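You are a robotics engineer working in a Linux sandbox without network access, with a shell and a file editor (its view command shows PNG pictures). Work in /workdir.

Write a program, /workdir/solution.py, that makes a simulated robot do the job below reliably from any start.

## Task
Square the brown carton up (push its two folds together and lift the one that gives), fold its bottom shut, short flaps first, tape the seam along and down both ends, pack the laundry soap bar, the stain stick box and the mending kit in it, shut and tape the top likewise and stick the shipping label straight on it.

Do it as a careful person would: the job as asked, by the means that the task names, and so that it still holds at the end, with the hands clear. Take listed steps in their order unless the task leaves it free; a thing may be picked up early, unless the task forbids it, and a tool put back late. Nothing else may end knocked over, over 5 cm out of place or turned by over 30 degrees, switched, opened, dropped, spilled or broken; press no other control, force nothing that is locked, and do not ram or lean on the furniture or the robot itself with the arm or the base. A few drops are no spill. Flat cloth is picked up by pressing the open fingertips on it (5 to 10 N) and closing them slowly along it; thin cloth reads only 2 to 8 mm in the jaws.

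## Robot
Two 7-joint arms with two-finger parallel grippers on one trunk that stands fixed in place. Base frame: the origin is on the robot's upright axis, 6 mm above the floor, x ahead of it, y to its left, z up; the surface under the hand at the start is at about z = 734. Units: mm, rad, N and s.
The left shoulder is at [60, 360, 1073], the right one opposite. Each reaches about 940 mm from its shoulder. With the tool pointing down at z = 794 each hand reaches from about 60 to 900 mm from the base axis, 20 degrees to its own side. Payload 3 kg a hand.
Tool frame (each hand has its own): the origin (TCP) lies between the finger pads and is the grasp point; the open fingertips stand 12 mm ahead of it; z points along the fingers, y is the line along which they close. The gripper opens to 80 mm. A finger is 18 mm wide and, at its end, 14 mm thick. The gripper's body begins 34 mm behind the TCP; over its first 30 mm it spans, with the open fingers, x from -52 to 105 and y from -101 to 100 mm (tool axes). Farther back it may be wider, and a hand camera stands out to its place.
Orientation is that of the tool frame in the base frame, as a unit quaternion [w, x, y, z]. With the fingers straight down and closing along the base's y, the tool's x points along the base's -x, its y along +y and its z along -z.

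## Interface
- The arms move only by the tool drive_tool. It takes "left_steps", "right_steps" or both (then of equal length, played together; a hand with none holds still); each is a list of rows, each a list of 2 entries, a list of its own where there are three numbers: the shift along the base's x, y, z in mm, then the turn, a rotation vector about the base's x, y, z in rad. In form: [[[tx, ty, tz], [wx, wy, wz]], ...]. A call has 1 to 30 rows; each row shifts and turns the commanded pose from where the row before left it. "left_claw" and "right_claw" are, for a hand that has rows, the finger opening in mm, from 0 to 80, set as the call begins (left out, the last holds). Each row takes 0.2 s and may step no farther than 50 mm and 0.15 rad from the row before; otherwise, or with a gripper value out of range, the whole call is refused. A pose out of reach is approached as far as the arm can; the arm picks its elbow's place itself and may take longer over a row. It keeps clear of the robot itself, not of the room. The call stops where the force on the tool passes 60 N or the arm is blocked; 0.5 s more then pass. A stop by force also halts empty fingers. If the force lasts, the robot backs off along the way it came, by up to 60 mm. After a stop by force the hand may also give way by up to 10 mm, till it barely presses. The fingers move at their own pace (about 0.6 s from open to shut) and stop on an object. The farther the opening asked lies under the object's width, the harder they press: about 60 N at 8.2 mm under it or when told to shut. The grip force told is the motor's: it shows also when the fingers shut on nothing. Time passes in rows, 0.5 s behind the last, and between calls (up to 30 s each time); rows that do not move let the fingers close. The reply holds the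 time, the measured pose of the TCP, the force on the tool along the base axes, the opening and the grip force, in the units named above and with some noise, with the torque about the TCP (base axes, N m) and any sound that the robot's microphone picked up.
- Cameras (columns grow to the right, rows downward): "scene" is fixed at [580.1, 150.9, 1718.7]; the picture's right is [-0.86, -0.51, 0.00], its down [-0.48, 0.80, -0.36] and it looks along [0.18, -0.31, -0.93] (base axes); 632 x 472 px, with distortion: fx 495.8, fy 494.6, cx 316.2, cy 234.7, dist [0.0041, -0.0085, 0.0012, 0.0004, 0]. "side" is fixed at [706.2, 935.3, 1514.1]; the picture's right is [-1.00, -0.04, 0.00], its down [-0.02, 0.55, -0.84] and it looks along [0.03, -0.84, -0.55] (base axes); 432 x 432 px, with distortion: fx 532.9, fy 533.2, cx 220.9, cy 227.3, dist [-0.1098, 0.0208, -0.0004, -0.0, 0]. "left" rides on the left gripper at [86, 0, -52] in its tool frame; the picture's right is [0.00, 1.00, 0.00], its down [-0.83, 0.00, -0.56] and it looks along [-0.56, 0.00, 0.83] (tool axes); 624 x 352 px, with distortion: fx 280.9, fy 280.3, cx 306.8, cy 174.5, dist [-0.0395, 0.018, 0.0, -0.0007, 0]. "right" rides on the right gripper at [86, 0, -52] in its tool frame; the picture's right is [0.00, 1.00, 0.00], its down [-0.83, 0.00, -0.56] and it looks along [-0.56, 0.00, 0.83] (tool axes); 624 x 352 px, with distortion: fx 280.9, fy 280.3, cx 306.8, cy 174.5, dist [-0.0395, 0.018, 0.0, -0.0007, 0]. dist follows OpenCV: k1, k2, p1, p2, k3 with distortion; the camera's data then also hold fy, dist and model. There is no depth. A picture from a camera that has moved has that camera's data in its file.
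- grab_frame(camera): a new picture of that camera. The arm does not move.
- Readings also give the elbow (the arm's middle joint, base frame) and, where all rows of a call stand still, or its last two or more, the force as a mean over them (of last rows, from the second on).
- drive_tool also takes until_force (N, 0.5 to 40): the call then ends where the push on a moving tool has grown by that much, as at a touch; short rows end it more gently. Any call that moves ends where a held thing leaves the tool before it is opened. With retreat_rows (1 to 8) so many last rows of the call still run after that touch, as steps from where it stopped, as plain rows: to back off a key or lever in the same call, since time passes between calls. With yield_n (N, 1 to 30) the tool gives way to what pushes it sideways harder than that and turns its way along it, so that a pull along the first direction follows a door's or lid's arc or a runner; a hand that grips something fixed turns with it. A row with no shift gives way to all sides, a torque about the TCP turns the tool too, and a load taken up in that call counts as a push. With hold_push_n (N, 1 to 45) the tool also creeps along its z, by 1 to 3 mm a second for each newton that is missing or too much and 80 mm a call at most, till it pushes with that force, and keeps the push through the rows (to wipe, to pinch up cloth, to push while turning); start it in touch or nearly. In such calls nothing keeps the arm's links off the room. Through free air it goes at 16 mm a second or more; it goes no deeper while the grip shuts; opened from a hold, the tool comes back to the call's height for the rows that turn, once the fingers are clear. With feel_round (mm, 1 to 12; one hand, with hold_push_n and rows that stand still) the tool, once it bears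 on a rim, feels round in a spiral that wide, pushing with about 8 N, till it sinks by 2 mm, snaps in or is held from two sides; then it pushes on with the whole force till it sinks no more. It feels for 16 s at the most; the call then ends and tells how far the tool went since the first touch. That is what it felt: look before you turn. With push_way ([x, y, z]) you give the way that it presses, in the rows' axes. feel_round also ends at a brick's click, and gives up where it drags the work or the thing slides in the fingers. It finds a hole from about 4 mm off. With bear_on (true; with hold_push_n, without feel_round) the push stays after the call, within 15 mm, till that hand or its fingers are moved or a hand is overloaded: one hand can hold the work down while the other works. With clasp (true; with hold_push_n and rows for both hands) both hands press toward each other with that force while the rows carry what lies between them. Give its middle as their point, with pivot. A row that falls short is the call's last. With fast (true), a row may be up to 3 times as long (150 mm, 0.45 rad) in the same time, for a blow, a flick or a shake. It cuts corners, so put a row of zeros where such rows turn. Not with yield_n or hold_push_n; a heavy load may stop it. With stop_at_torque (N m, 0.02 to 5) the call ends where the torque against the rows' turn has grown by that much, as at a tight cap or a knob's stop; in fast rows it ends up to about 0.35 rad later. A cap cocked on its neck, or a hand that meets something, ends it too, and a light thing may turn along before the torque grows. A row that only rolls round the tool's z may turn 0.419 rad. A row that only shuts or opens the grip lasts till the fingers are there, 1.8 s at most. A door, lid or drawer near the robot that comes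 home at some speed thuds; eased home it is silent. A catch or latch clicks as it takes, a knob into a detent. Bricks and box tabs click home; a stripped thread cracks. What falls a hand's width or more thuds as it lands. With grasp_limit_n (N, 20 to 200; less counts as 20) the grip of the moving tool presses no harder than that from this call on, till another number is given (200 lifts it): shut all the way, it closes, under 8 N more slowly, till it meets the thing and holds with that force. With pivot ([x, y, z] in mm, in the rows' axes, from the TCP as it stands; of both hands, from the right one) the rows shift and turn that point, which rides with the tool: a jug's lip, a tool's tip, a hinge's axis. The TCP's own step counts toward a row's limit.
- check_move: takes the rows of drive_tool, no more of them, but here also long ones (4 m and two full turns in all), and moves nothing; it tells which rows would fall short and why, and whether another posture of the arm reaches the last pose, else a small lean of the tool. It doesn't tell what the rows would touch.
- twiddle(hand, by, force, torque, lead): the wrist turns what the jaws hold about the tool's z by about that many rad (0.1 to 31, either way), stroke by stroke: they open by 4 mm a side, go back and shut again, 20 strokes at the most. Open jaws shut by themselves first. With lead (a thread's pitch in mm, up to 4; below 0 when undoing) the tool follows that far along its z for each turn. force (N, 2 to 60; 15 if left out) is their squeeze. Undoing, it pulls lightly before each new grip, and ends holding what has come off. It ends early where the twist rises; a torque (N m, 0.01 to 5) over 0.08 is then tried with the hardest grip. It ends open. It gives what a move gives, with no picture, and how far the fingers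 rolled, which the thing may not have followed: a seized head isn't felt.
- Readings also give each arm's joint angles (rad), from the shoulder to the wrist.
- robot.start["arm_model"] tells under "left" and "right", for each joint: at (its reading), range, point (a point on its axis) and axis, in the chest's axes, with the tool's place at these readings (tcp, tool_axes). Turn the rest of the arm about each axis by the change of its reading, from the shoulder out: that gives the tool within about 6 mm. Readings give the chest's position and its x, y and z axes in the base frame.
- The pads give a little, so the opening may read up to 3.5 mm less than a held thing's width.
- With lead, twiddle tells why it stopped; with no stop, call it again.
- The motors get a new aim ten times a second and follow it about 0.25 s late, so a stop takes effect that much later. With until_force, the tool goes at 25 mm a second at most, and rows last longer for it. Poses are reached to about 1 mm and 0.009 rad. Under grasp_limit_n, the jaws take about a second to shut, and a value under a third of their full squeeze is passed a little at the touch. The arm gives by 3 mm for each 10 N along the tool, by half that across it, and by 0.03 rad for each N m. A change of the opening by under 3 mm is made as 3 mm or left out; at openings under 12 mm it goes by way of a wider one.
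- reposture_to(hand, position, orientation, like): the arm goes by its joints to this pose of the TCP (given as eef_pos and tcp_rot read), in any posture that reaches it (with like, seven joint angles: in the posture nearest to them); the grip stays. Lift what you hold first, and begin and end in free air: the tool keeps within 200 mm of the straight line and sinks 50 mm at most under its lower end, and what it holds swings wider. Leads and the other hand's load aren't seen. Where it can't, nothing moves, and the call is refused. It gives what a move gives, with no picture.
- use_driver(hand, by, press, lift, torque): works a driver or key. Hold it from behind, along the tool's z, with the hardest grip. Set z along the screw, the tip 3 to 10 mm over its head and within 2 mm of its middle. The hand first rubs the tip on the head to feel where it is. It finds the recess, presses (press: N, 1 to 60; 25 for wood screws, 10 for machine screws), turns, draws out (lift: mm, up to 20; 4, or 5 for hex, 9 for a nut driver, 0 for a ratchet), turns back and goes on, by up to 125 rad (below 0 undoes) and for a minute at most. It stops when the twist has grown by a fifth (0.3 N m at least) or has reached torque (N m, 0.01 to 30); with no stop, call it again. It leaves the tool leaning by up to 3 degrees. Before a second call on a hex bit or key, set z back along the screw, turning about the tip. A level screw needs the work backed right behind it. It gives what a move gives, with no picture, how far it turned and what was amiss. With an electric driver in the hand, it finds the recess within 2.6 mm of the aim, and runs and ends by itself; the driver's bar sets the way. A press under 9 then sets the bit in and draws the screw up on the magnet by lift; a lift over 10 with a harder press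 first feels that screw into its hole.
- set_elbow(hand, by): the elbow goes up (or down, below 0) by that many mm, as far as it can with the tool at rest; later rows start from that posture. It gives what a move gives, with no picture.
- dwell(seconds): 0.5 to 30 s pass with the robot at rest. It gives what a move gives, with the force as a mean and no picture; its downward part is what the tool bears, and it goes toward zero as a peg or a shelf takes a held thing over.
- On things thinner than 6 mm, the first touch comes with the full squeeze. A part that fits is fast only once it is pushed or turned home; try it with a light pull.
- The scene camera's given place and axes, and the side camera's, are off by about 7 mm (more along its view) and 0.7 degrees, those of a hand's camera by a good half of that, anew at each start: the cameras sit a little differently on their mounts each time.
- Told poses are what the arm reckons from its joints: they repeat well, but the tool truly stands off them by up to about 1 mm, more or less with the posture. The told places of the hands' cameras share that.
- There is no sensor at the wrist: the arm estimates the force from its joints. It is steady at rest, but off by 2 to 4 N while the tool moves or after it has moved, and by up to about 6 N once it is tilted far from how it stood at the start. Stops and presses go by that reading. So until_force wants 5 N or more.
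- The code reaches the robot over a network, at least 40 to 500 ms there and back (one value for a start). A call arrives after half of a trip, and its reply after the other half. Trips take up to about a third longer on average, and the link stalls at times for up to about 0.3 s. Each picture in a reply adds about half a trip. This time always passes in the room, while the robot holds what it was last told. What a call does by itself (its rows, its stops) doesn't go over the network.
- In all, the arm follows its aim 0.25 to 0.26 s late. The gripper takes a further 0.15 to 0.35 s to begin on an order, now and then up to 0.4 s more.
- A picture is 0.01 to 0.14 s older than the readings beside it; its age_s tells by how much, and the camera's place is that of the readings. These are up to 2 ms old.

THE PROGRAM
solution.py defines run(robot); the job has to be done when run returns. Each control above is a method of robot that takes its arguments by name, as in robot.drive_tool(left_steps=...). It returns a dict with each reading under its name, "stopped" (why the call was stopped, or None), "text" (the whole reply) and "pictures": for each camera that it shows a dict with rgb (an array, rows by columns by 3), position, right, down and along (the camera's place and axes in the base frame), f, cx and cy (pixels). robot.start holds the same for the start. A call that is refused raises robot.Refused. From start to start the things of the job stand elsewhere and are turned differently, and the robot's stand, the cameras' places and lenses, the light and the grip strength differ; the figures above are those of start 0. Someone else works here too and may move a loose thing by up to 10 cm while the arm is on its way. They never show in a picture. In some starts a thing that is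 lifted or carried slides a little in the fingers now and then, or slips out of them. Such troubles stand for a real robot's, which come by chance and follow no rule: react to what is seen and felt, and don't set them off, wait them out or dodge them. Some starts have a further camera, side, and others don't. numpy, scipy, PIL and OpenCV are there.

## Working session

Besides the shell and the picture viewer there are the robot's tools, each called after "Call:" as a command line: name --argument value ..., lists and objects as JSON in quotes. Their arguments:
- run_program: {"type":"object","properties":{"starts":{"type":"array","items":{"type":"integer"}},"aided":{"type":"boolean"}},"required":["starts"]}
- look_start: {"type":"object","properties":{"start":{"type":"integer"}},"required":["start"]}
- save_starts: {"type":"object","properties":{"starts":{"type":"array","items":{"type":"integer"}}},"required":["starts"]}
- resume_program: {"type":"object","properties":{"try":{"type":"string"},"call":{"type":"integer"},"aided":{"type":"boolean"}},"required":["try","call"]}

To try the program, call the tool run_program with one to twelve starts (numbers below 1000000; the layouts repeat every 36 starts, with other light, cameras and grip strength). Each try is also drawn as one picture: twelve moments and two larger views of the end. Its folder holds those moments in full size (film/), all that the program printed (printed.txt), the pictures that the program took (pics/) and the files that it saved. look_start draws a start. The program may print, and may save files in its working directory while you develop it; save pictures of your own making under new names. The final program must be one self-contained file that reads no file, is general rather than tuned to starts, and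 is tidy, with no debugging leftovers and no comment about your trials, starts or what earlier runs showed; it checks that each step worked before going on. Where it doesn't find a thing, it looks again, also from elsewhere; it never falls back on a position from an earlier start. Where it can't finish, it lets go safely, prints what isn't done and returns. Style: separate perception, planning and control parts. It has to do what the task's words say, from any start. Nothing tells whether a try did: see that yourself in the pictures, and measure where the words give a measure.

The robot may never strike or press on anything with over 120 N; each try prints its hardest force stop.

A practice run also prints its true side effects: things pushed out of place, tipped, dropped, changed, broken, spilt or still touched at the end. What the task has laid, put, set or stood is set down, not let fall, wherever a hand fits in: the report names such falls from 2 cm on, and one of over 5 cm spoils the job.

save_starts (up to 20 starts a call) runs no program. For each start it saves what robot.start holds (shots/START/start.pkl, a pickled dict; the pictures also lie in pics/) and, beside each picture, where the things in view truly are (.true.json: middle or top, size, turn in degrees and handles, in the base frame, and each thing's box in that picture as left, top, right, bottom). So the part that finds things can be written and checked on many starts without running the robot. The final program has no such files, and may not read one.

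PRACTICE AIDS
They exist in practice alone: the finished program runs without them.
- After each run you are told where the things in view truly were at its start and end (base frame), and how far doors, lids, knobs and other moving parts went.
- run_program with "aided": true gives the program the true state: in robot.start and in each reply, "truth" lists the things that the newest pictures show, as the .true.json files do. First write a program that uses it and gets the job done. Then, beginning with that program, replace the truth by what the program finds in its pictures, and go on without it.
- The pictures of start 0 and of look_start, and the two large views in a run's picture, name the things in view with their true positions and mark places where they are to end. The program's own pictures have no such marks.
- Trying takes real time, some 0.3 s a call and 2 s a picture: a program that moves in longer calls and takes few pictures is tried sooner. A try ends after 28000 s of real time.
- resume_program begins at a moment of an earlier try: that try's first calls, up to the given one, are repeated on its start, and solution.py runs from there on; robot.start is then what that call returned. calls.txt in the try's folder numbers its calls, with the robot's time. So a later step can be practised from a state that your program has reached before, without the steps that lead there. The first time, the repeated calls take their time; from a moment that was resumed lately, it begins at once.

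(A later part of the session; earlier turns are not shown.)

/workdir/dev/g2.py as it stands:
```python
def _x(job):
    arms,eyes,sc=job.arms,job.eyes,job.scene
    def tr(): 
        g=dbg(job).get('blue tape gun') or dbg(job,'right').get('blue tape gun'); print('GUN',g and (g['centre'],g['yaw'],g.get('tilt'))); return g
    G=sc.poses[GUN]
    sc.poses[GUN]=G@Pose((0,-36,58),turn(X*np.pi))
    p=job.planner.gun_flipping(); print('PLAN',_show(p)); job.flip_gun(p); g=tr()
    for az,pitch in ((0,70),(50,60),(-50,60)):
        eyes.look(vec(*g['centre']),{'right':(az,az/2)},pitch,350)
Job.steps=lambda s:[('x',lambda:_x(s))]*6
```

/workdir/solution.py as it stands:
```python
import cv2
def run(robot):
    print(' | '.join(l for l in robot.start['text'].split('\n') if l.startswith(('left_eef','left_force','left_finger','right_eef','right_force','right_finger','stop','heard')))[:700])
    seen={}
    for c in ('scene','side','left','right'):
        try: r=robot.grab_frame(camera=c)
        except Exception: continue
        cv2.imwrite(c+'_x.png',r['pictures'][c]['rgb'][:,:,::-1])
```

```bash
cd /workdir && ls src && wc -l src/*.py && diff -r bak/src_141 src | head -400
```

```text
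00_head.py
10_vision.py
20_poses.py
25_plan.py
30_control.py
40_job.py
   122 src/00_head.py
   600 src/10_vision.py
   245 src/20_poses.py
   813 src/25_plan.py
   463 src/30_control.py
   658 src/40_job.py
  2901 total
diff -r bak/src_141/00_head.py src/00_head.py
74a75,77
>     def way_to(self, other, steps):
>         return [self.toward(other, part) for part in np.linspace(0, 1, steps + 1)]
> 
diff -r bak/src_141/10_vision.py src/10_vision.py
6a7
> CARD_HUE = 35
56c57
<     def __init__(self, picture, mount, gap, chroma):
---
>     def __init__(self, picture, mount, gap, chroma, card_hue=CARD_HUE):
64c65,67
<         self.rgb = cv2.GaussianBlur(self.raw * np.float32([red, 1, blue]), (0, 0), .8)
---
>         overexposed = self.raw * (self.raw > .97)
>         self.rgb = cv2.GaussianBlur(np.maximum(self.raw * np.float32([red, 1, blue]), overexposed), (0, 0), .8)
>         self.hsv = cv2.split(cv2.cvtColor(self.rgb, cv2.COLOR_RGB2HSV))
66,67c69
<         self.colours = self._classify()
<         self._evidence = {}
---
>         self.sort_colours(card_hue)
77,78c79,81
<     def _classify(self):
<         hue, saturation, value = cv2.split(cv2.cvtColor(self.rgb, cv2.COLOR_RGB2HSV))
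---
>     def sort_colours(self, card_hue):
>         """Marks where each colour shows; a brown that is clearly yellower than the card counts as yellow, too."""
>         hue, saturation, value = self.hsv
80a84
>         found["yellow"] |= found["brown"] & (hue > card_hue + 7)
88c92,93
<         return {name: mask & self.seen for name, mask in found.items()}
---
>         self.colours = {name: mask & self.seen for name, mask in found.items()}
>         self.card_hue, self._evidence = card_hue, {}
104c109
<         self.colours, self._evidence = self._classify(), {}
---
>         self.sort_colours(self.card_hue)
386a392,397
> 
> 
> def flat_carton_hue(views, carton):
>     points = carton(block(np.linspace(-110, 110, 12), np.linspace(RIGHT_FOLD + 30, LEFT_FOLD - 30, 16), [12]))
>     hues = np.hstack([view.at(view.hsv[0], points)[view.at(view.colours["brown"], points) > .99] for view in views])
>     return np.median(hues) if len(hues) > 60 else CARD_HUE
diff -r bak/src_141/20_poses.py src/20_poses.py
117,120c117,120
< def pinching_gun(gun, spot, lean, side):
<     """The fingers on the sides of a gun that stands on an edge; the hand leans along the gun."""
<     ahead = turn(Z * rad(lean)) @ -gun.R[2]
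<     return Pose((*spot[:2], GUN_GRASP[2]), axes(ahead, side * np.cross(Z, ahead)))
---
> def pinching_gun(gun, spot, across, lean):
>     """The fingers on a fallen gun, closing along its level line across; the hand leans about that line."""
>     ahead = turn(across * rad(lean)) @ -gun.R[2]
>     return Pose((*spot[:2], GUN_GRASP[2]), axes(ahead, np.cross(across, ahead)))
127,128c127
<     way = [foot.toward(arrived, part) for part in np.linspace(0, 1, 6)]
<     way += [arrived.toward(goal + 4 * Z, part) for part in (.25, .5, .75, 1)]
---
>     way = foot.way_to(arrived, 5) + arrived.way_to(goal + 4 * Z, 4)[1:]
diff -r bak/src_141/25_plan.py src/25_plan.py
328c328
<         carton, points = self.scene.poses[CARTON], [vec(0, -60, 14) + part * shift for part in (0, 1)]
---
>         carton, points = self.scene.poses[CARTON], [vec(0, -60, 14) + part * shift for part in (0, .5, 1)]
339c339
<                                        for by in (0 * X, shift + PUSH_PLAY * unit(shift))], gap)]
---
>                                        for by in (0 * X, shift / 2, shift + PUSH_PLAY * unit(shift))], gap)]
475,477c475,481
<         spots = (GUN_HUB + 36 * gun.R[2], GUN_ROLLER, GUN_GRASP - 50 * X)
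<         holds = {pinching_gun(gun, spot, lean, side): rank / 4 + abs(lean) / 60
<                  for rank, spot in enumerate(spots) for lean in range(-60, 61, 5) for side in (1, -1)}
---
>         if abs(gun.R[2, 2]) < .5:
>             spots = [(spot, Z) for spot in (GUN_HUB + 36 * gun.R[2], GUN_ROLLER, GUN_GRASP - 50 * X)]
>         else:
>             spots = [(spot, vec(sin(skew), cos(skew), 0)) for skew in (0, 20, -20, 40, -40)
>                      for spot in (GUN_GRASP - 20 * X, GUN_GRASP - 80 * X, GUN_ROLLER)]
>         holds = {pinching_gun(gun, spot, side * across, lean): rank / 4 + abs(lean) / 60
>                  for rank, (spot, across) in enumerate(spots) for lean in range(-60, 61, 5) for side in (1, -1)}
497a502,520
>     def gun_pulling(self):
>         """How a fallen gun is pinched and pulled, as it lies, toward the open."""
>         gun, pinch = self.scene.poses[GUN], self._gun_pinch()
>         middle = np.mean([place.p for place in self._gun_places([0])], 0)
> 
>         def strokes_of(goal):
>             way = gun.way_to(goal, 8)
>             return [Stroke(None, way[2:], load=GUN_BALLS - (0, 0, 0, 18)),
>                     Stroke("right", [pose @ pinch.option for pose in way]),
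>                     Stroke("right", [goal @ pinch.option @ Pose(-45 * Z)])]
> 
>         def cost_of(goal):
>             return np.linalg.norm(goal.p - middle) / 60 + shortfall(-self.scene.overhang(goal, (200, 120)), 40)
> 
>         goals = [Pose(gun.p + length * vec(cos(way), sin(way), 0), turn(Z * angle) @ gun.R)
>                  for length in range(60, 421, 60) for way in range(0, 360, 10) for angle in (0, -.5, .5)]
>         plan = pinch and self.choose(goals, strokes_of, self.scene.obstacles(GUN), cost_of)
>         return plan and Plan(plan.option, pinch.strokes + plan.strokes[1:])
> 
715,716c738
<             way = [pose.toward(goal, part) for part in np.linspace(.2, 1, 5)]
<             return [Stroke(None, way, load=outline)] + strokes_there(goal, variant)
---
>             return [Stroke(None, pose.way_to(goal, 6)[1:], load=outline)] + strokes_there(goal, variant)
735c757
<             way = [pose @ push, goal @ push + PUSH_PLAY * unit(goal.p - pose.p)]
---
>             way = (pose @ push).way_to(goal @ push + PUSH_PLAY * unit(goal.p - pose.p), 6)
752c774
<             path = plan and [pose.toward(plan.option[0], part) for part in np.linspace(0, 1, 6)]
---
>             path = plan and pose.way_to(plan.option[0], 8)
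diff -r bak/src_141/30_control.py src/30_control.py
276a277
>         self.card_hues = {hand: CARD_HUE for hand in HANDS}
284c285,286
<         return View(picture, self.mounts[hand], self.arms.gap(hand), np.mean(chromas or [TABLE_CHROMA], 0))
---
>         chroma = np.mean(chromas or [TABLE_CHROMA], 0)
>         return View(picture, self.mounts[hand], self.arms.gap(hand), chroma, self.card_hues[hand])
297c299
<         """Finds the table and the things on it, and learns how the cameras sit on their mounts."""
---
>         """Finds the table and the things on it, and learns how the cameras sit and how they show colours."""
309a312,315
>         for hand, taken in zip(HANDS, (views[::2], views[1::2])):
>             self.card_hues[hand] = flat_carton_hue(taken, scene.poses[CARTON])
>             for view in taken:
>                 view.sort_colours(self.card_hues[hand])
diff -r bak/src_141/40_job.py src/40_job.py
72c72
<                 self.right_gun(plan)
---
>                 self.pull_gun(plan)
76c76
<                 self.drag(GUN, self.planner.dragging_gun())
---
>                 self.shift_gun()
283c283
<             self.drag(GUN, self.planner.dragging_gun())
---
>             self.shift_gun()
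286a287,292
>     def shift_gun(self):
>         if plan := self.planner.dragging_gun():
>             self.drag(GUN, plan)
>         else:
>             self.pull_gun(needed(self.planner.gun_pulling(), "reach the fallen tape gun"))
> 
324,325c330,331
<     def right_gun(self, plan):
<         """Pinches the gun that stands on an edge, slides it into the open and tips it onto its plate."""
---
>     def pull_gun(self, plan):
>         """Pinches the fallen gun and takes it through the plan's poses, which slide it and may tip it over."""
```

```bash
cd /workdir && cat /tmp/t.py; echo ------; cat tools/g2.py; echo -----; cat dev/x8.py; echo ----
```

```text
from g2 import *
for k in (1,0):
    sc,P,V,home=case(*CASES[k])
    if k: sc.poses[CARTON]=flat(565,-241,sc.table,rad(15.3)); mkstate(CASES[k][0],sc,V,153,5,home)
    t=time.time(); p=P.gun_pulling(); print(p and (ps(p.option),p.strokes[0].poses[-1].p.round(),p.strokes[0].poses[-1].R.round(2)),round(time.time()-t),'s')
------
from fs import *
import time
def case(run,cx,cy,cyaw,pics,moved={}):
    sc,P,V=fstate(run); home=sc.poses[GUN]
    sc.set_carton(flat(cx,cy,sc.table,rad(cyaw)),(2*HALF_LONG,2*HALF_WIDE,OPEN_HEIGHT+60))
    for n,p in moved.items(): sc.poses[n]=flat(*p[:2],sc.table,rad(p[2]))
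    views=[V(n) for n in pics]
    for v in views: v.overlook_card(sc.poses[CARTON](block(*zip(*sc.shapes[CARTON][0]))))
    sc.poses[GUN]=g=find_fallen(GUN,views,sc.table,sc.over_table)
    return sc,P,V,home
CASES=[('142_start2127',701,-148,-11,['225_right','228_right','231_right'],{STICK:(641,67,3)}),('142_start2131',561,-238,15,['177_right','180_right','183_right'])]
if __name__=='__main__':
  for c in CASES:
    sc,P,V,home=case(*c); g=sc.poses[GUN]
    print(c[0],{n[:5]:ps(p) for n,p in sc.poses.items()},'up',g.R[2,2].round(2),'hub',g(GUN_HUB).round(),'tail',g(-150,-18,29).round(),'roller',g(141,-50,29).round())
    t=time.time(); p=P.dragging_gun(); print(p and (ps(p.option[0]),p.strokes[0].hand,p.strokes[0].poses[0].p.round()),round(time.time()-t),'s')
-----

_sq=Job.square_up
def _s(self):
    self.look_over_flat_carton(); _sq(self)
Job.square_up=_s
----
```

```bash
cd /workdir && ./build final && python3 -c "import ast;ast.parse(open('solution.py').read())" && wc -l solution.py && sed -n 440,522p src/25_plan.py && sed -n 55,82p src/40_job.py && sed -n 268,345p src/40_job.py
```

```text
2901 solution.py
        goals = self._places((-10, 0, 15, 30), (80, 80), 40) + [tube]
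        return self.choose([(goal, *grip) for goal in goals for grip in self.TUBE_GRIPS], strokes_of,
                           self.scene.obstacles(CARTON),
                           lambda o: self._place_cost(o[0], self.TUBE[::-1]) + abs(o[0].yaw))

    FLIP_CONTACTS = (vec(-35, 0, 55), vec(-40, 0, 40))

    def flipping(self, half, way=None):
        """One of the two quarter turns, clasped by the long walls, that turn the carton over."""
        start, size = self.scene.poses[CARTON], self.STANDING[::-1] if half else self.STANDING
        goals = self._places((-10, 0, 10), (60, 30)) + [start]
        options = [(goal, sense, self.FLIP_CONTACTS[half] * (sense, 1, 1), roll - 45 * sense)
                   for goal in goals for sense in ([way] if way else (1, -1)) for roll in (-45, -20, 0)]
        return self.choose(options, lambda o: self._tumble_strokes(start, o[0], size, *o[1:]),
                           self.scene.obstacles(CARTON), lambda o: self._place_cost(o[0], size[::-1]))

    def tape_stroke(self, carton, height, hold):
        way = TAPE_APPROACH + TAPE_UP[-1:] + TAPE_ALONG + TAPE_ROUND[-1:] + TAPE_DOWN[-1:] + TAPE_LEAVE
        poses = [(carton + Z * height) @ gun_at(*station) @ hold for station in way]
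        return Stroke("right", poses, 22, carried(GUN_BALLS, hold.inverse()))

    def gun_grip(self):
        """How the gun is held; the plan's option is the hand's pose in the gun's frame."""
        gun = self.scene.poses[GUN]
        holds = {holding_gun(back, lean): abs(lean - 15) / 10
                 for back, lean in ((0, 0), (0, 8), (0, 15), (22, 22), (26, 32))}
        return self.choose(holds, lambda hold: [Stroke("right", [gun @ hold + Z * up for up in (90, 0, 150)], 56)],
                           self.scene.obstacles(GUN), holds.get)

    def _gun_places(self, yaws):
        return [flat(x, y, self.scene.table, rad(yaw))
                for x in range(540, 721, 45) for y in range(-640, -399, 40) for yaw in yaws]

    def _gun_pinch(self):
        gun = self.scene.poses[GUN]
        if abs(gun.R[2, 2]) < .5:
            spots = [(spot, Z) for spot in (GUN_HUB + 36 * gun.R[2], GUN_ROLLER, GUN_GRASP - 50 * X)]
        else:
            spots = [(spot, vec(sin(skew), cos(skew), 0)) for skew in (0, 20, -20, 40, -40)
                     for spot in (GUN_GRASP - 20 * X, GUN_GRASP - 80 * X, GUN_ROLLER)]
        holds = {pinching_gun(gun, spot, side * across, lean): rank / 4 + abs(lean) / 60
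                 for rank, (spot, across) in enumerate(spots) for lean in range(-60, 61, 5) for side in (1, -1)}
        return self.choose(holds, lambda hold: [Stroke("right", [gun @ hold @ Pose(-Z * off) for off in (60, 30, 0)])],
                           self.scene.obstacles(), holds.get, room=5, least=3)

    def gun_righting(self):
        """How a gun that stands on an edge is pinched, slid into the open and tipped onto its plate."""
        gun, pinch = self.scene.poses[GUN], self._gun_pinch()

        def strokes_of(way):
            return [Stroke(None, way[2:], load=GUN_BALLS), Stroke("right", [way[-1] @ holding_gun(0, 8)], 56),
                    Stroke("right", [pose @ pinch.option for pose in way[:-1]]),
                    Stroke("right", [way[-2] @ pinch.option @ Pose(-45 * Z)])]

        def cost_of(way):
            overhang = max(self.scene.overhang(Pose(pose(ball[:3])), (0, 0)) for pose in way[5:] for ball in GUN_BALLS)
            return abs(way[-1].yaw) / 2 + shortfall(-overhang, 60)

        ways = [gun_tipping(gun, foot) for foot in self._gun_places(range(0, 360, 30))]
        plan = pinch and self.choose(ways, strokes_of, self.scene.obstacles(GUN), cost_of, room=40, least=-15)
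        return plan and Plan(plan.option[-1], pinch.strokes + plan.strokes[2:])

    def gun_pulling(self):
        """How a fallen gun is pinched and pulled, as it lies, toward the open."""
        gun, pinch = self.scene.poses[GUN], self._gun_pinch()
        middle = np.mean([place.p for place in self._gun_places([0])], 0)

        def strokes_of(goal):
            way = gun.way_to(goal, 8)
            return [Stroke(None, way[2:], load=GUN_BALLS - (0, 0, 0, 18)),
                    Stroke("right", [pose @ pinch.option for pose in way]),
                    Stroke("right", [goal @ pinch.option @ Pose(-45 * Z)])]

        def cost_of(goal):
            return np.linalg.norm(goal.p - middle) / 60 + shortfall(-self.scene.overhang(goal, (200, 120)), 40)

        goals = [Pose(gun.p + length * vec(cos(way), sin(way), 0), turn(Z * angle) @ gun.R)
                 for length in range(60, 421, 60) for way in range(0, 360, 10) for angle in (0, -.5, .5)]
        plan = pinch and self.choose(goals, strokes_of, self.scene.obstacles(GUN), cost_of)
        return plan and Plan(plan.option, pinch.strokes + plan.strokes[1:])

    def gun_flipping(self):
        """How and where a gun that lies plate up is turned over."""
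            if arms.press(hand, force, 28) if force else not landed:
                end = stroke.poses[-1] + (arms.aim[hand].p - start.p)
                if not arms.go(hand, end, step=5, twist=.06, bearing=True, until_force=28):
                    self.scene.poses[name] = goal
        arms.shift([hand], 70 * Z, step=20)

    def lay_flat(self, name):
        """Lays a thing that has fallen on its usual face again."""
        for _ in range(10):
            upright = self.scene.poses[name].R[2, 2]
            if upright > .5:
                return
            if name != GUN:
                stroke, = needed(self.planner.toppling(name), f"push the {name} over").strokes
                self.arms.travel(stroke, above=70)
                self.arms.go(stroke.hand, *stroke.poses, stroke.poses[-1] + 70 * Z, step=12)
            elif upright > -.5 and (plan := self.planner.gun_righting()):
                self.pull_gun(plan)
            elif upright < -.5 and (plan := self.planner.gun_flipping()):
                self.flip_gun(plan)
            else:
                self.shift_gun()
            self.eyes.seek(name)
        raise Failure(f"the {name} could not be laid flat")

    def make_room(self):
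        """Shifts the flat carton, and what else is in the way, till the hands fit beside its folds."""
        by_edges = False
        self.arms.move(flaps(np.linspace(38, 97, 9)), rest=2)
        self.arms.wait(15)
        self.arms.move(flaps(range(85, 9, -15)))
        self.arms.shift(HANDS, 60 * Z, step=25)
        if min(self.eyes.measure_standing(height, (50, 50))[0].long_flaps) < 30:
            raise Failure("the long flaps do not stay folded")

    # Tape

    def free_gun(self):
        """Draws the gun into the open if it cannot be gripped where it lies; gives the plan of the grip."""
        for _ in range(4):
            self.lay_flat(GUN)
            if plan := self.planner.gun_grip():
                return plan
            self.shift_gun()
            self.eyes.seek(GUN)
        raise Failure("the tape gun cannot be reached")

    def shift_gun(self):
        if plan := self.planner.dragging_gun():
            self.drag(GUN, plan)
        else:
            self.pull_gun(needed(self.planner.gun_pulling(), "reach the fallen tape gun"))

    def grip_gun(self):
        """Grips the gun by its handle; gives the hand's pose in the gun's frame."""
        for _ in range(5):
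            plan = self.free_gun()
            self.arms.travel(plan.strokes[0])
            if self.eyes.update([self.eyes.snap("right")], GUN):
                self.gun_home = None
                continue
            grip = self.scene.poses[GUN] @ plan.option
            if not self.arms.go("right", grip + 6 * Z, step=5, until_force=14):
                self.arms.go("right", grip, step=3)
                self.arms.jaws("right", 0)
            if 16 < self.arms.gap("right") < 28:
                self.gun_home = self.gun_home or self.scene.poses[GUN]
                return plan.option
            self.arms.jaws("right", 56)
            self.arms.shift(["right"], 90 * Z, step=20)
        raise Failure("the tape gun could not be gripped")

    def put_gun(self, place, hold):
        """Lays the gun down; tells whether it was in the fingers till then."""
        with self.arms.carrying():
            if self.arms.holds("right"):
                self.arms.set_down(Stroke("right", [place @ hold], 56, carried(GUN_BALLS, hold.inverse())), GUN)
                self.scene.poses[GUN] = place
                return True
        self.scene.poses[GUN] = flat(*self.arms.pose("right").p[:2], self.scene.table, place.yaw)
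        return False

    def move_gun(self, place):
        hold = self.grip_gun()
        with self.arms.carrying():
            self.arms.shift(["right"], 90 * Z, step=20)
        if not self.put_gun(place, hold):
            self.eyes.seek(GUN)
            self.free_gun()

    def pull_gun(self, plan):
        """Pinches the fallen gun and takes it through the plan's poses, which slide it and may tip it over."""
        arms, (pinch, slide, _) = self.arms, plan.strokes
        arms.travel(pinch._replace(poses=pinch.poses + slide.poses))
        if not arms.go("right", pinch.poses[-1], step=5, until_force=10):
            arms.jaws("right", 0)
            with contextlib.suppress(FellShort), arms.carrying():
                arms.go("right", *slide.poses, step=12, twist=.06)
                self.scene.poses[GUN] = plan.option
            arms.jaws("right", 80)
        with contextlib.suppress(FellShort):
            arms.go("right", arms.aim["right"] @ Pose(-45 * Z), step=8)

    def flip_gun(self, plan):
        """Lifts the gun by its handle's end, so lightly that it swings down, and lays it on its other side."""
        arms, (raising_way, laying_way) = self.arms, gun_flip(self.scene.poses[GUN], *plan.option)
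```

```bash
cd /workdir && grep -n "GUN_" src/20_poses.py src/10_vision.py | head -40; sed -n 95,135p src/20_poses.py
```

```text
src/20_poses.py:97:    return Pose(GUN_GRASP - back * X, axes(vec(sin(lean), 0, -cos(lean)), -X))
src/20_poses.py:120:    return Pose((*spot[:2], GUN_GRASP[2]), axes(ahead, np.cross(across, ahead)))
src/20_poses.py:125:    foot = Pose((*gun(GUN_HUB * (1, 1, 0))[:2], goal.p[2]), axes(Z, np.cross(gun.R[:, 2], Z)))
src/20_poses.py:135:    return Pose(vec(x, y, z) - rotation @ GUN_ROLLER, rotation)
src/10_vision.py:300:GUN_ROLL = Part("roll", drum(*GUN_HUB[:2], 53.5, (5, 53)))
src/10_vision.py:301:GUN_CORE = Part("blue", drum(*GUN_HUB[:2], 37, [GUN_HUB[2]]), True)
src/10_vision.py:302:GUN_PARTS = [Part("blue", block((-153, -22), (-28, -8), (13, 45))), GUN_ROLL, GUN_CORE]
src/10_vision.py:304:WHOLE_GUN = [GUN_PARTS[0]._replace(stuff="handle"), GUN_ROLL, GUN_CORE,
src/10_vision.py:305:             Part("blue", GUN_CORE.corners[::-1] - 50 * Z, True), Part("roll", drum(*GUN_ROLLER[:2], 12.5, (5, 53))),
src/10_vision.py:310:PARTS = {CARTON: flat_carton_parts(), GUN: GUN_PARTS, LABEL: FEEDER_PARTS, **{name: good_parts(name) for name in GOODS}}
src/10_vision.py:355:         GUN: ({"blue": GUN_HUB[2]}, GUN_HUB, range(-180, 180, 6)),

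def holding_gun(back, lean):
    return Pose(GUN_GRASP - back * X, axes(vec(sin(lean), 0, -cos(lean)), -X))


def twisted(hold, angle):
    return Pose(hold.p, turn(Z * rad(angle)) @ hold.R)


def swinging_gun(angle, facing, lean, side=1):
    """The fingers on the handle's end, raised by that angle about the gun's head; side is -1 with the plate up."""
    return Pose((155 - 293 * cos(angle), -18 * side, 293 * sin(angle)), axes(vec(sin(lean), 0, -cos(lean)), facing * X))


def gun_flip(gun, place, facing, lean):
    """The ways by which a gun lying plate up is raised till it hangs, and laid at the place on its other side."""
    raising_way = [flat(*gun.p[:2], place.p[2], gun.yaw) @ swinging_gun(angle, facing, lean, -1)
                   for angle in np.linspace(6, 66, 7)]
    laying_way = [place @ swinging_gun(angle, -facing, min(.6 * angle, 42)) for angle in np.linspace(90, 6.2, 9)]
    return raising_way + [raising_way[-1] + 85 * Z], [laying_way[0] + 60 * Z] + laying_way


def pinching_gun(gun, spot, across, lean):
    """The fingers on a fallen gun, closing along its level line across; the hand leans about that line."""
    ahead = turn(across * rad(lean)) @ -gun.R[2]
    return Pose((*spot[:2], GUN_GRASP[2]), axes(ahead, np.cross(across, ahead)))


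def gun_tipping(gun, goal):
    """The poses of a gun that stands on an edge while its foot slides to the goal and turns, and it tips over."""
    foot = Pose((*gun(GUN_HUB * (1, 1, 0))[:2], goal.p[2]), axes(Z, np.cross(gun.R[:, 2], Z)))
    arrived = Pose(goal.p + 4 * Z, foot.R)
    way = foot.way_to(arrived, 5) + arrived.way_to(goal + 4 * Z, 4)[1:]
    way += [goal @ Pose(Z * up, turn(X * rad(angle))) for up, angle in ((4, 45), (0, 90))]
    return [pose @ foot.inverse() @ gun for pose in way]


def gun_at(x, z, tilt, y=0.):
    """The gun with its roller at that point, its handle tilted from upright toward the near end."""
    rotation = turn(-Y * rad(tilt)) @ np.c_[-Z, X, -Y]
    return Pose(vec(x, y, z) - rotation @ GUN_ROLLER, rotation)
```

Call:
run_program --starts '[2135,2136]'

```text
start 2135: the program ran to its end; ended at 1632 s after 750 calls; force stops 0; side effects: none; picture: runs/147_start2135/film.png
truly, at the start (base frame, mm): brown carton middle [604.0, -43.0, 746.0], turned -86.0 degrees; laundry soap bar middle [576.0, 127.0, 761.0], turned -13.0 degrees; brown carton inside top [559.0, -46.0, 833.0], turned -86.0 degrees; stain stick box middle [504.0, 231.0, 762.0], turned 4.0 degrees; mending kit middle [605.0, 246.0, 758.0], turned 79.0 degrees; shipping label middle [716.0, 220.0, 819.0], turned -86.0 degrees; brown carton back wall middle [616.0, -212.0, 756.0], turned to 178.0 degrees (shut 90.0, open 0.0); brown carton back top flap middle [709.0, -206.0, 756.0], turned to 0.0 degrees (shut 90.0, open 0.0); brown carton right wall middle [618.0, -248.0, 749.0], turned to 2.0 degrees (shut 90.0, open 0.0); brown carton right top flap middle [708.0, -241.0, 749.0], turned to -0.0 degrees (shut 90.0, open 0.0); brown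 carton back bottom flap middle [522.0, -219.0, 756.0], turned to 0.0 degrees (shut 90.0, open 0.0); brown carton right bottom flap middle [528.0, -254.0, 749.0], turned to -0.0 degrees (shut 90.0, open 0.0); brown carton front top flap middle [697.0, -36.0, 746.0], turned to 0.0 degrees (shut 90.0, open 0.0); label feeder middle [742.0, 222.0, 782.0], turned -86.0 degrees; brown carton left wall middle [601.0, -8.0, 753.0], turned to 2.0 degrees (shut 90.0, open 0.0); brown carton front bottom flap middle [510.0, -50.0, 746.0], turned to 0.0 degrees (shut 90.0, open 0.0)
truly, at the end (base frame, mm): brown carton middle [696.0, 33.0, 797.0], turned -10.0 degrees; laundry soap bar middle [697.0, -66.0, 767.0], turned -100.0 degrees; brown carton inside top [681.0, -52.0, 752.0], turned -10.0 degrees; stain stick box middle [649.0, -73.0, 768.0], turned -100.0 degrees; mending kit middle [676.0, -87.0, 799.0], turned 79.0 degrees; shipping label middle [682.0, -9.0, 849.0], turned -99.0 degrees; blue tape gun middle [658.0, -477.0, 773.0], turned 14.0 degrees
truly, parts that move: brown carton back wall turns from 90 (shut) to 0 (open) degrees: 178 at the start, 45 to 178 on the way, 88.6 at the end; brown carton back top flap turns from 90 (shut) to 0 (open) degrees: 0 at the start, 0 to 90.4 on the way, 90.2 at the end; brown carton right wall turns from 90 (shut) to 0 (open) degrees: 2 at the start, 2 to 135 on the way, 91.4 at the end; brown carton right top flap turns from 90 (shut) to 0 (open) degrees: -0 at the start, -0 to 150.1 on the way, 90 at the end; brown carton back bottom flap turns from 90 (shut) to 0 (open) degrees: 0 at the start, 0 to 90.4 on the way, 90 at the end; brown carton right bottom flap turns from 90 (shut) to 0 (open) degrees: -0 at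 the start, -0 to 150.5 on the way, 89.7 at the end; brown carton front top flap turns from 90 (shut) to 0 (open) degrees: 0 at the start, 0 to 90.3 on the way, 90.2 at the end; brown carton left wall turns from 90 (shut) to 0 (open) degrees: 2 at the start, 2 to 135 on the way, 91.4 at the end

start 2136: the program ran to its end; ended at 1341 s after 524 calls; force stops 0; side effects: none; picture: runs/147_start2136/film.png
truly, at the start (base frame, mm): brown carton middle [586.0, -161.0, 744.0], turned -88.0 degrees; laundry soap bar middle [570.0, 41.0, 759.0], turned 176.0 degrees; brown carton inside top [541.0, -163.0, 831.0], turned -88.0 degrees; stain stick box middle [598.0, 118.0, 760.0], turned 0.0 degrees; mending kit middle [676.0, 28.0, 756.0], turned -102.0 degrees; shipping label middle [822.0, 67.0, 817.0], turned -123.0 degrees; brown carton back bottom flap middle [499.0, -335.0, 754.0], turned to 0.0 degrees (shut 90.0, open 0.0); brown carton front bottom flap middle [492.0, -165.0, 744.0], turned to 0.0 degrees (shut 90.0, open 0.0); brown carton left bottom flap middle [495.0, -130.0, 751.0], turned to 0.0 degrees (shut 90.0, open 0.0); brown carton back wall middle [593.0, -331.0, 754.0], turned to 178.0 degrees (shut 90.0, open 0.0); brown carton left wall middle [585.0, -126.0, 751.0], turned to 2.0 degrees (shut 90.0, open 0.0); label feeder middle [844.0, 53.0, 780.0], turned -123.0 degrees; brown carton left top flap middle [674.0, -122.0, 751.0], turned to 0.0 degrees (shut 90.0, open 0.0); brown carton back top flap middle [687.0, -327.0, 754.0], turned to 0.0 degrees (shut 90.0, open 0.0); brown carton front top flap middle [680.0, -157.0, 744.0], turned to 0.0 degrees (shut 90.0, open 0.0)
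truly, at the end (base frame, mm): brown carton middle [723.0, -32.0, 795.0], turned -15.0 degrees; laundry soap bar middle [678.0, -119.0, 765.0], turned 75.0 degrees; brown carton inside top [700.0, -115.0, 750.0], turned -15.0 degrees; stain stick box middle [718.0, -149.0, 766.0], turned 75.0 degrees; mending kit middle [688.0, -148.0, 797.0], turned 76.0 degrees; shipping label middle [711.0, -70.0, 847.0], turned -104.0 degrees
truly, parts that move: brown carton back bottom flap turns from 90 (shut) to 0 (open) degrees: 0 at the start, -0.3 to 90.3 on the way, 90 at the end; brown carton front bottom flap turns from 90 (shut) to 0 (open) degrees: 0 at the start, 0 to 90.3 on the way, 90 at the end; brown carton left bottom flap turns from 90 (shut) to 0 (open) degrees: 0 at the start, 0 to 154.2 on the way, 89.7 at the end; brown carton back wall turns from 90 (shut) to 0 (open) degrees: 178 at the start, 45 to 178 on the way, 92.1 at the end; brown carton left wall turns from 90 (shut) to 0 (open) degrees: 2 at the start, 2 to 135 on the way, 87.9 at the end; brown carton left top flap turns from 90 (shut) to 0 (open) degrees: 0 at the start, -1.3 to 154.2 on the way, 92.7 at the end; brown carton back top flap turns from 90 (shut) to 0 (open) degrees: 0 at the start, -0.1 to 90.3 on the way, 90.2 at the end; brown carton front top flap turns from 90 (shut) to 0 (open) degrees: 0 at the start, 0 to 90.4 on the way, 90.2 at the end
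```

```bash
cd /workdir; grep -n "GUN" src/00_head.py src/25_plan.py | head -30; sed -n 296,312p src/10_vision.py; WHY=1 timeout 300 ./py /tmp/t.py 2>&1 | cut -c1-200 | tail -20
```

```text
src/00_head.py:108:CARTON, GUN, LABEL, BOARD = "carton", "tape gun", "shipping label", "instruction board"
src/00_head.py:118:GUN_GRASP, GUN_ROLLER, GUN_HUB = vec(-40, -18, 29), vec(141, -50, 29), vec(39, 9, 54)
src/25_plan.py:19:GUN_BALLS = vec((39, 9, 29, 58), (100, -35, 29, 32), (135, -42, 29, 32), (-135, -18, 29, 22))
src/25_plan.py:21:GUN_SPOTS = vec(*[(x, y, 29, 27) for x, y in ((20, -5), (20, -28), (20, 35), (80, -15))],
src/25_plan.py:24:HANGING_GUN_BALLS = vec((0, 0, 160, 100), (0, 0, 230, 100))
src/25_plan.py:64:        self.shapes[GUN] = [((-153, -30, 0), (0, -6, 47)), (GUN_HUB * (1, 1, 0), GUN_HUB, 54),
src/25_plan.py:382:        for without in (names for count in range(5) for names in itertools.combinations((GUN, *GOODS), count)):
src/25_plan.py:459:        return Stroke("right", poses, 22, carried(GUN_BALLS, hold.inverse()))
src/25_plan.py:463:        gun = self.scene.poses[GUN]
src/25_plan.py:467:                           self.scene.obstacles(GUN), holds.get)
src/25_plan.py:474:        gun = self.scene.poses[GUN]
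src/25_plan.py:476:            spots = [(spot, Z) for spot in (GUN_HUB + 36 * gun.R[2], GUN_ROLLER, GUN_GRASP - 50 * X)]
src/25_plan.py:479:                     for spot in (GUN_GRASP - 20 * X, GUN_GRASP - 80 * X, GUN_ROLLER)]
src/25_plan.py:487:        gun, pinch = self.scene.poses[GUN], self._gun_pinch()
src/25_plan.py:490:            return [Stroke(None, way[2:], load=GUN_BALLS), Stroke("right", [way[-1] @ holding_gun(0, 8)], 56),
src/25_plan.py:495:            overhang = max(self.scene.overhang(Pose(pose(ball[:3])), (0, 0)) for pose in way[5:] for ball in GUN_BALLS)
src/25_plan.py:499:        plan = pinch and self.choose(ways, strokes_of, self.scene.obstacles(GUN), cost_of, room=40, least=-15)
src/25_plan.py:504:        gun, pinch = self.scene.poses[GUN], self._gun_pinch()
src/25_plan.py:509:            return [Stroke(None, way[2:], load=GUN_BALLS - (0, 0, 0, 18)),
src/25_plan.py:518:        plan = pinch and self.choose(goals, strokes_of, self.scene.obstacles(GUN), cost_of)
src/25_plan.py:523:        gun, places = self.scene.poses[GUN], self._gun_places((-40, 0, 40))
src/25_plan.py:527:            return [Stroke(None, option[:1], load=GUN_BALLS), Stroke("right", up[::2] + up[-1:] + down[::3], 56)]
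src/25_plan.py:534:        return self.choose(options, strokes_of, self.scene.obstacles(GUN), cost_of, room=50)
src/25_plan.py:538:        gun, hold = self.scene.poses[GUN], self.gun_grip_apart()[0]
src/25_plan.py:543:            return (np.linalg.norm(place.p - gun.p) / 200 + shortfall(self.room_left_by(GUN, place, strokes) - 10, 25)
src/25_plan.py:547:                           lambda place: [Stroke("right", [place @ hold], 56, carried(GUN_BALLS, hold.inverse()))],
src/25_plan.py:548:                           self.scene.obstacles(GUN), cost_of)
src/25_plan.py:587:                       self.room_left_by(GUN, self.scene.poses[GUN], beside_gun(pose)))
src/25_plan.py:598:                               self.scene.obstacles(CARTON, GUN) + [shoulder],
src/25_plan.py:709:            ends = [Pose(gun(GUN_GRASP + X * x), turn(Z * gun.yaw) @ DOWN) for x in span]
        shapes.append(Pose((side * 122, 0, height - 6), turn(-Y * side * angle))(block((-2, 2), (-83, 83), (0, FLAP))))
    return [Part("card", corners + skew * corners[:, 1:2] * X) for corners in shapes]


GUN_ROLL = Part("roll", drum(*GUN_HUB[:2], 53.5, (5, 53)))
GUN_CORE = Part("blue", drum(*GUN_HUB[:2], 37, [GUN_HUB[2]]), True)
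GUN_PARTS = [Part("blue", block((-153, -22), (-28, -8), (13, 45))), GUN_ROLL, GUN_CORE]
# The gun as it shows from any side, with its roller and the shiny plate on its underside.
WHOLE_GUN = [GUN_PARTS[0]._replace(stuff="handle"), GUN_ROLL, GUN_CORE,
             Part("blue", GUN_CORE.corners[::-1] - 50 * Z, True), Part("roll", drum(*GUN_ROLLER[:2], 12.5, (5, 53))),
             Part(None, vec((-39, 25, 0), (67, 25, 0), (147, -45, 0), (140, -55, 0), (-39, -31, 0)), True)]
LABEL_PART = Part("label", block((-LABEL_LONG / 2, LABEL_LONG / 2), (-LABEL_WIDE / 2, LABEL_WIDE / 2), [0]))
FEEDER_PARTS = [Part("label", LABEL_PART.corners + Z * FEEDER_HEIGHT),
                Part("feeder", block((-33, 85), (-60, 60), (0, FEEDER_HEIGHT)))]
PARTS = {CARTON: flat_carton_parts(), GUN: GUN_PARTS, LABEL: FEEDER_PARTS, **{name: good_parts(name) for name in GOODS}}


   WHY _gun_pinch 750 of 750
      right room 2@2 slack 0.96 pose2 j2 q=[-0.11  0.77 -0.06  1.85  1.21  1.01  0.63] wrist 43@2
None 1 s
   WHY _gun_pinch 750 of 750
      right room -41@2 slack -1.00 pose0 j4 q=[-0.15  1.63  0.5   0.22  0.28  1.57 -1.93] wrist 66@2
None 1 s
```

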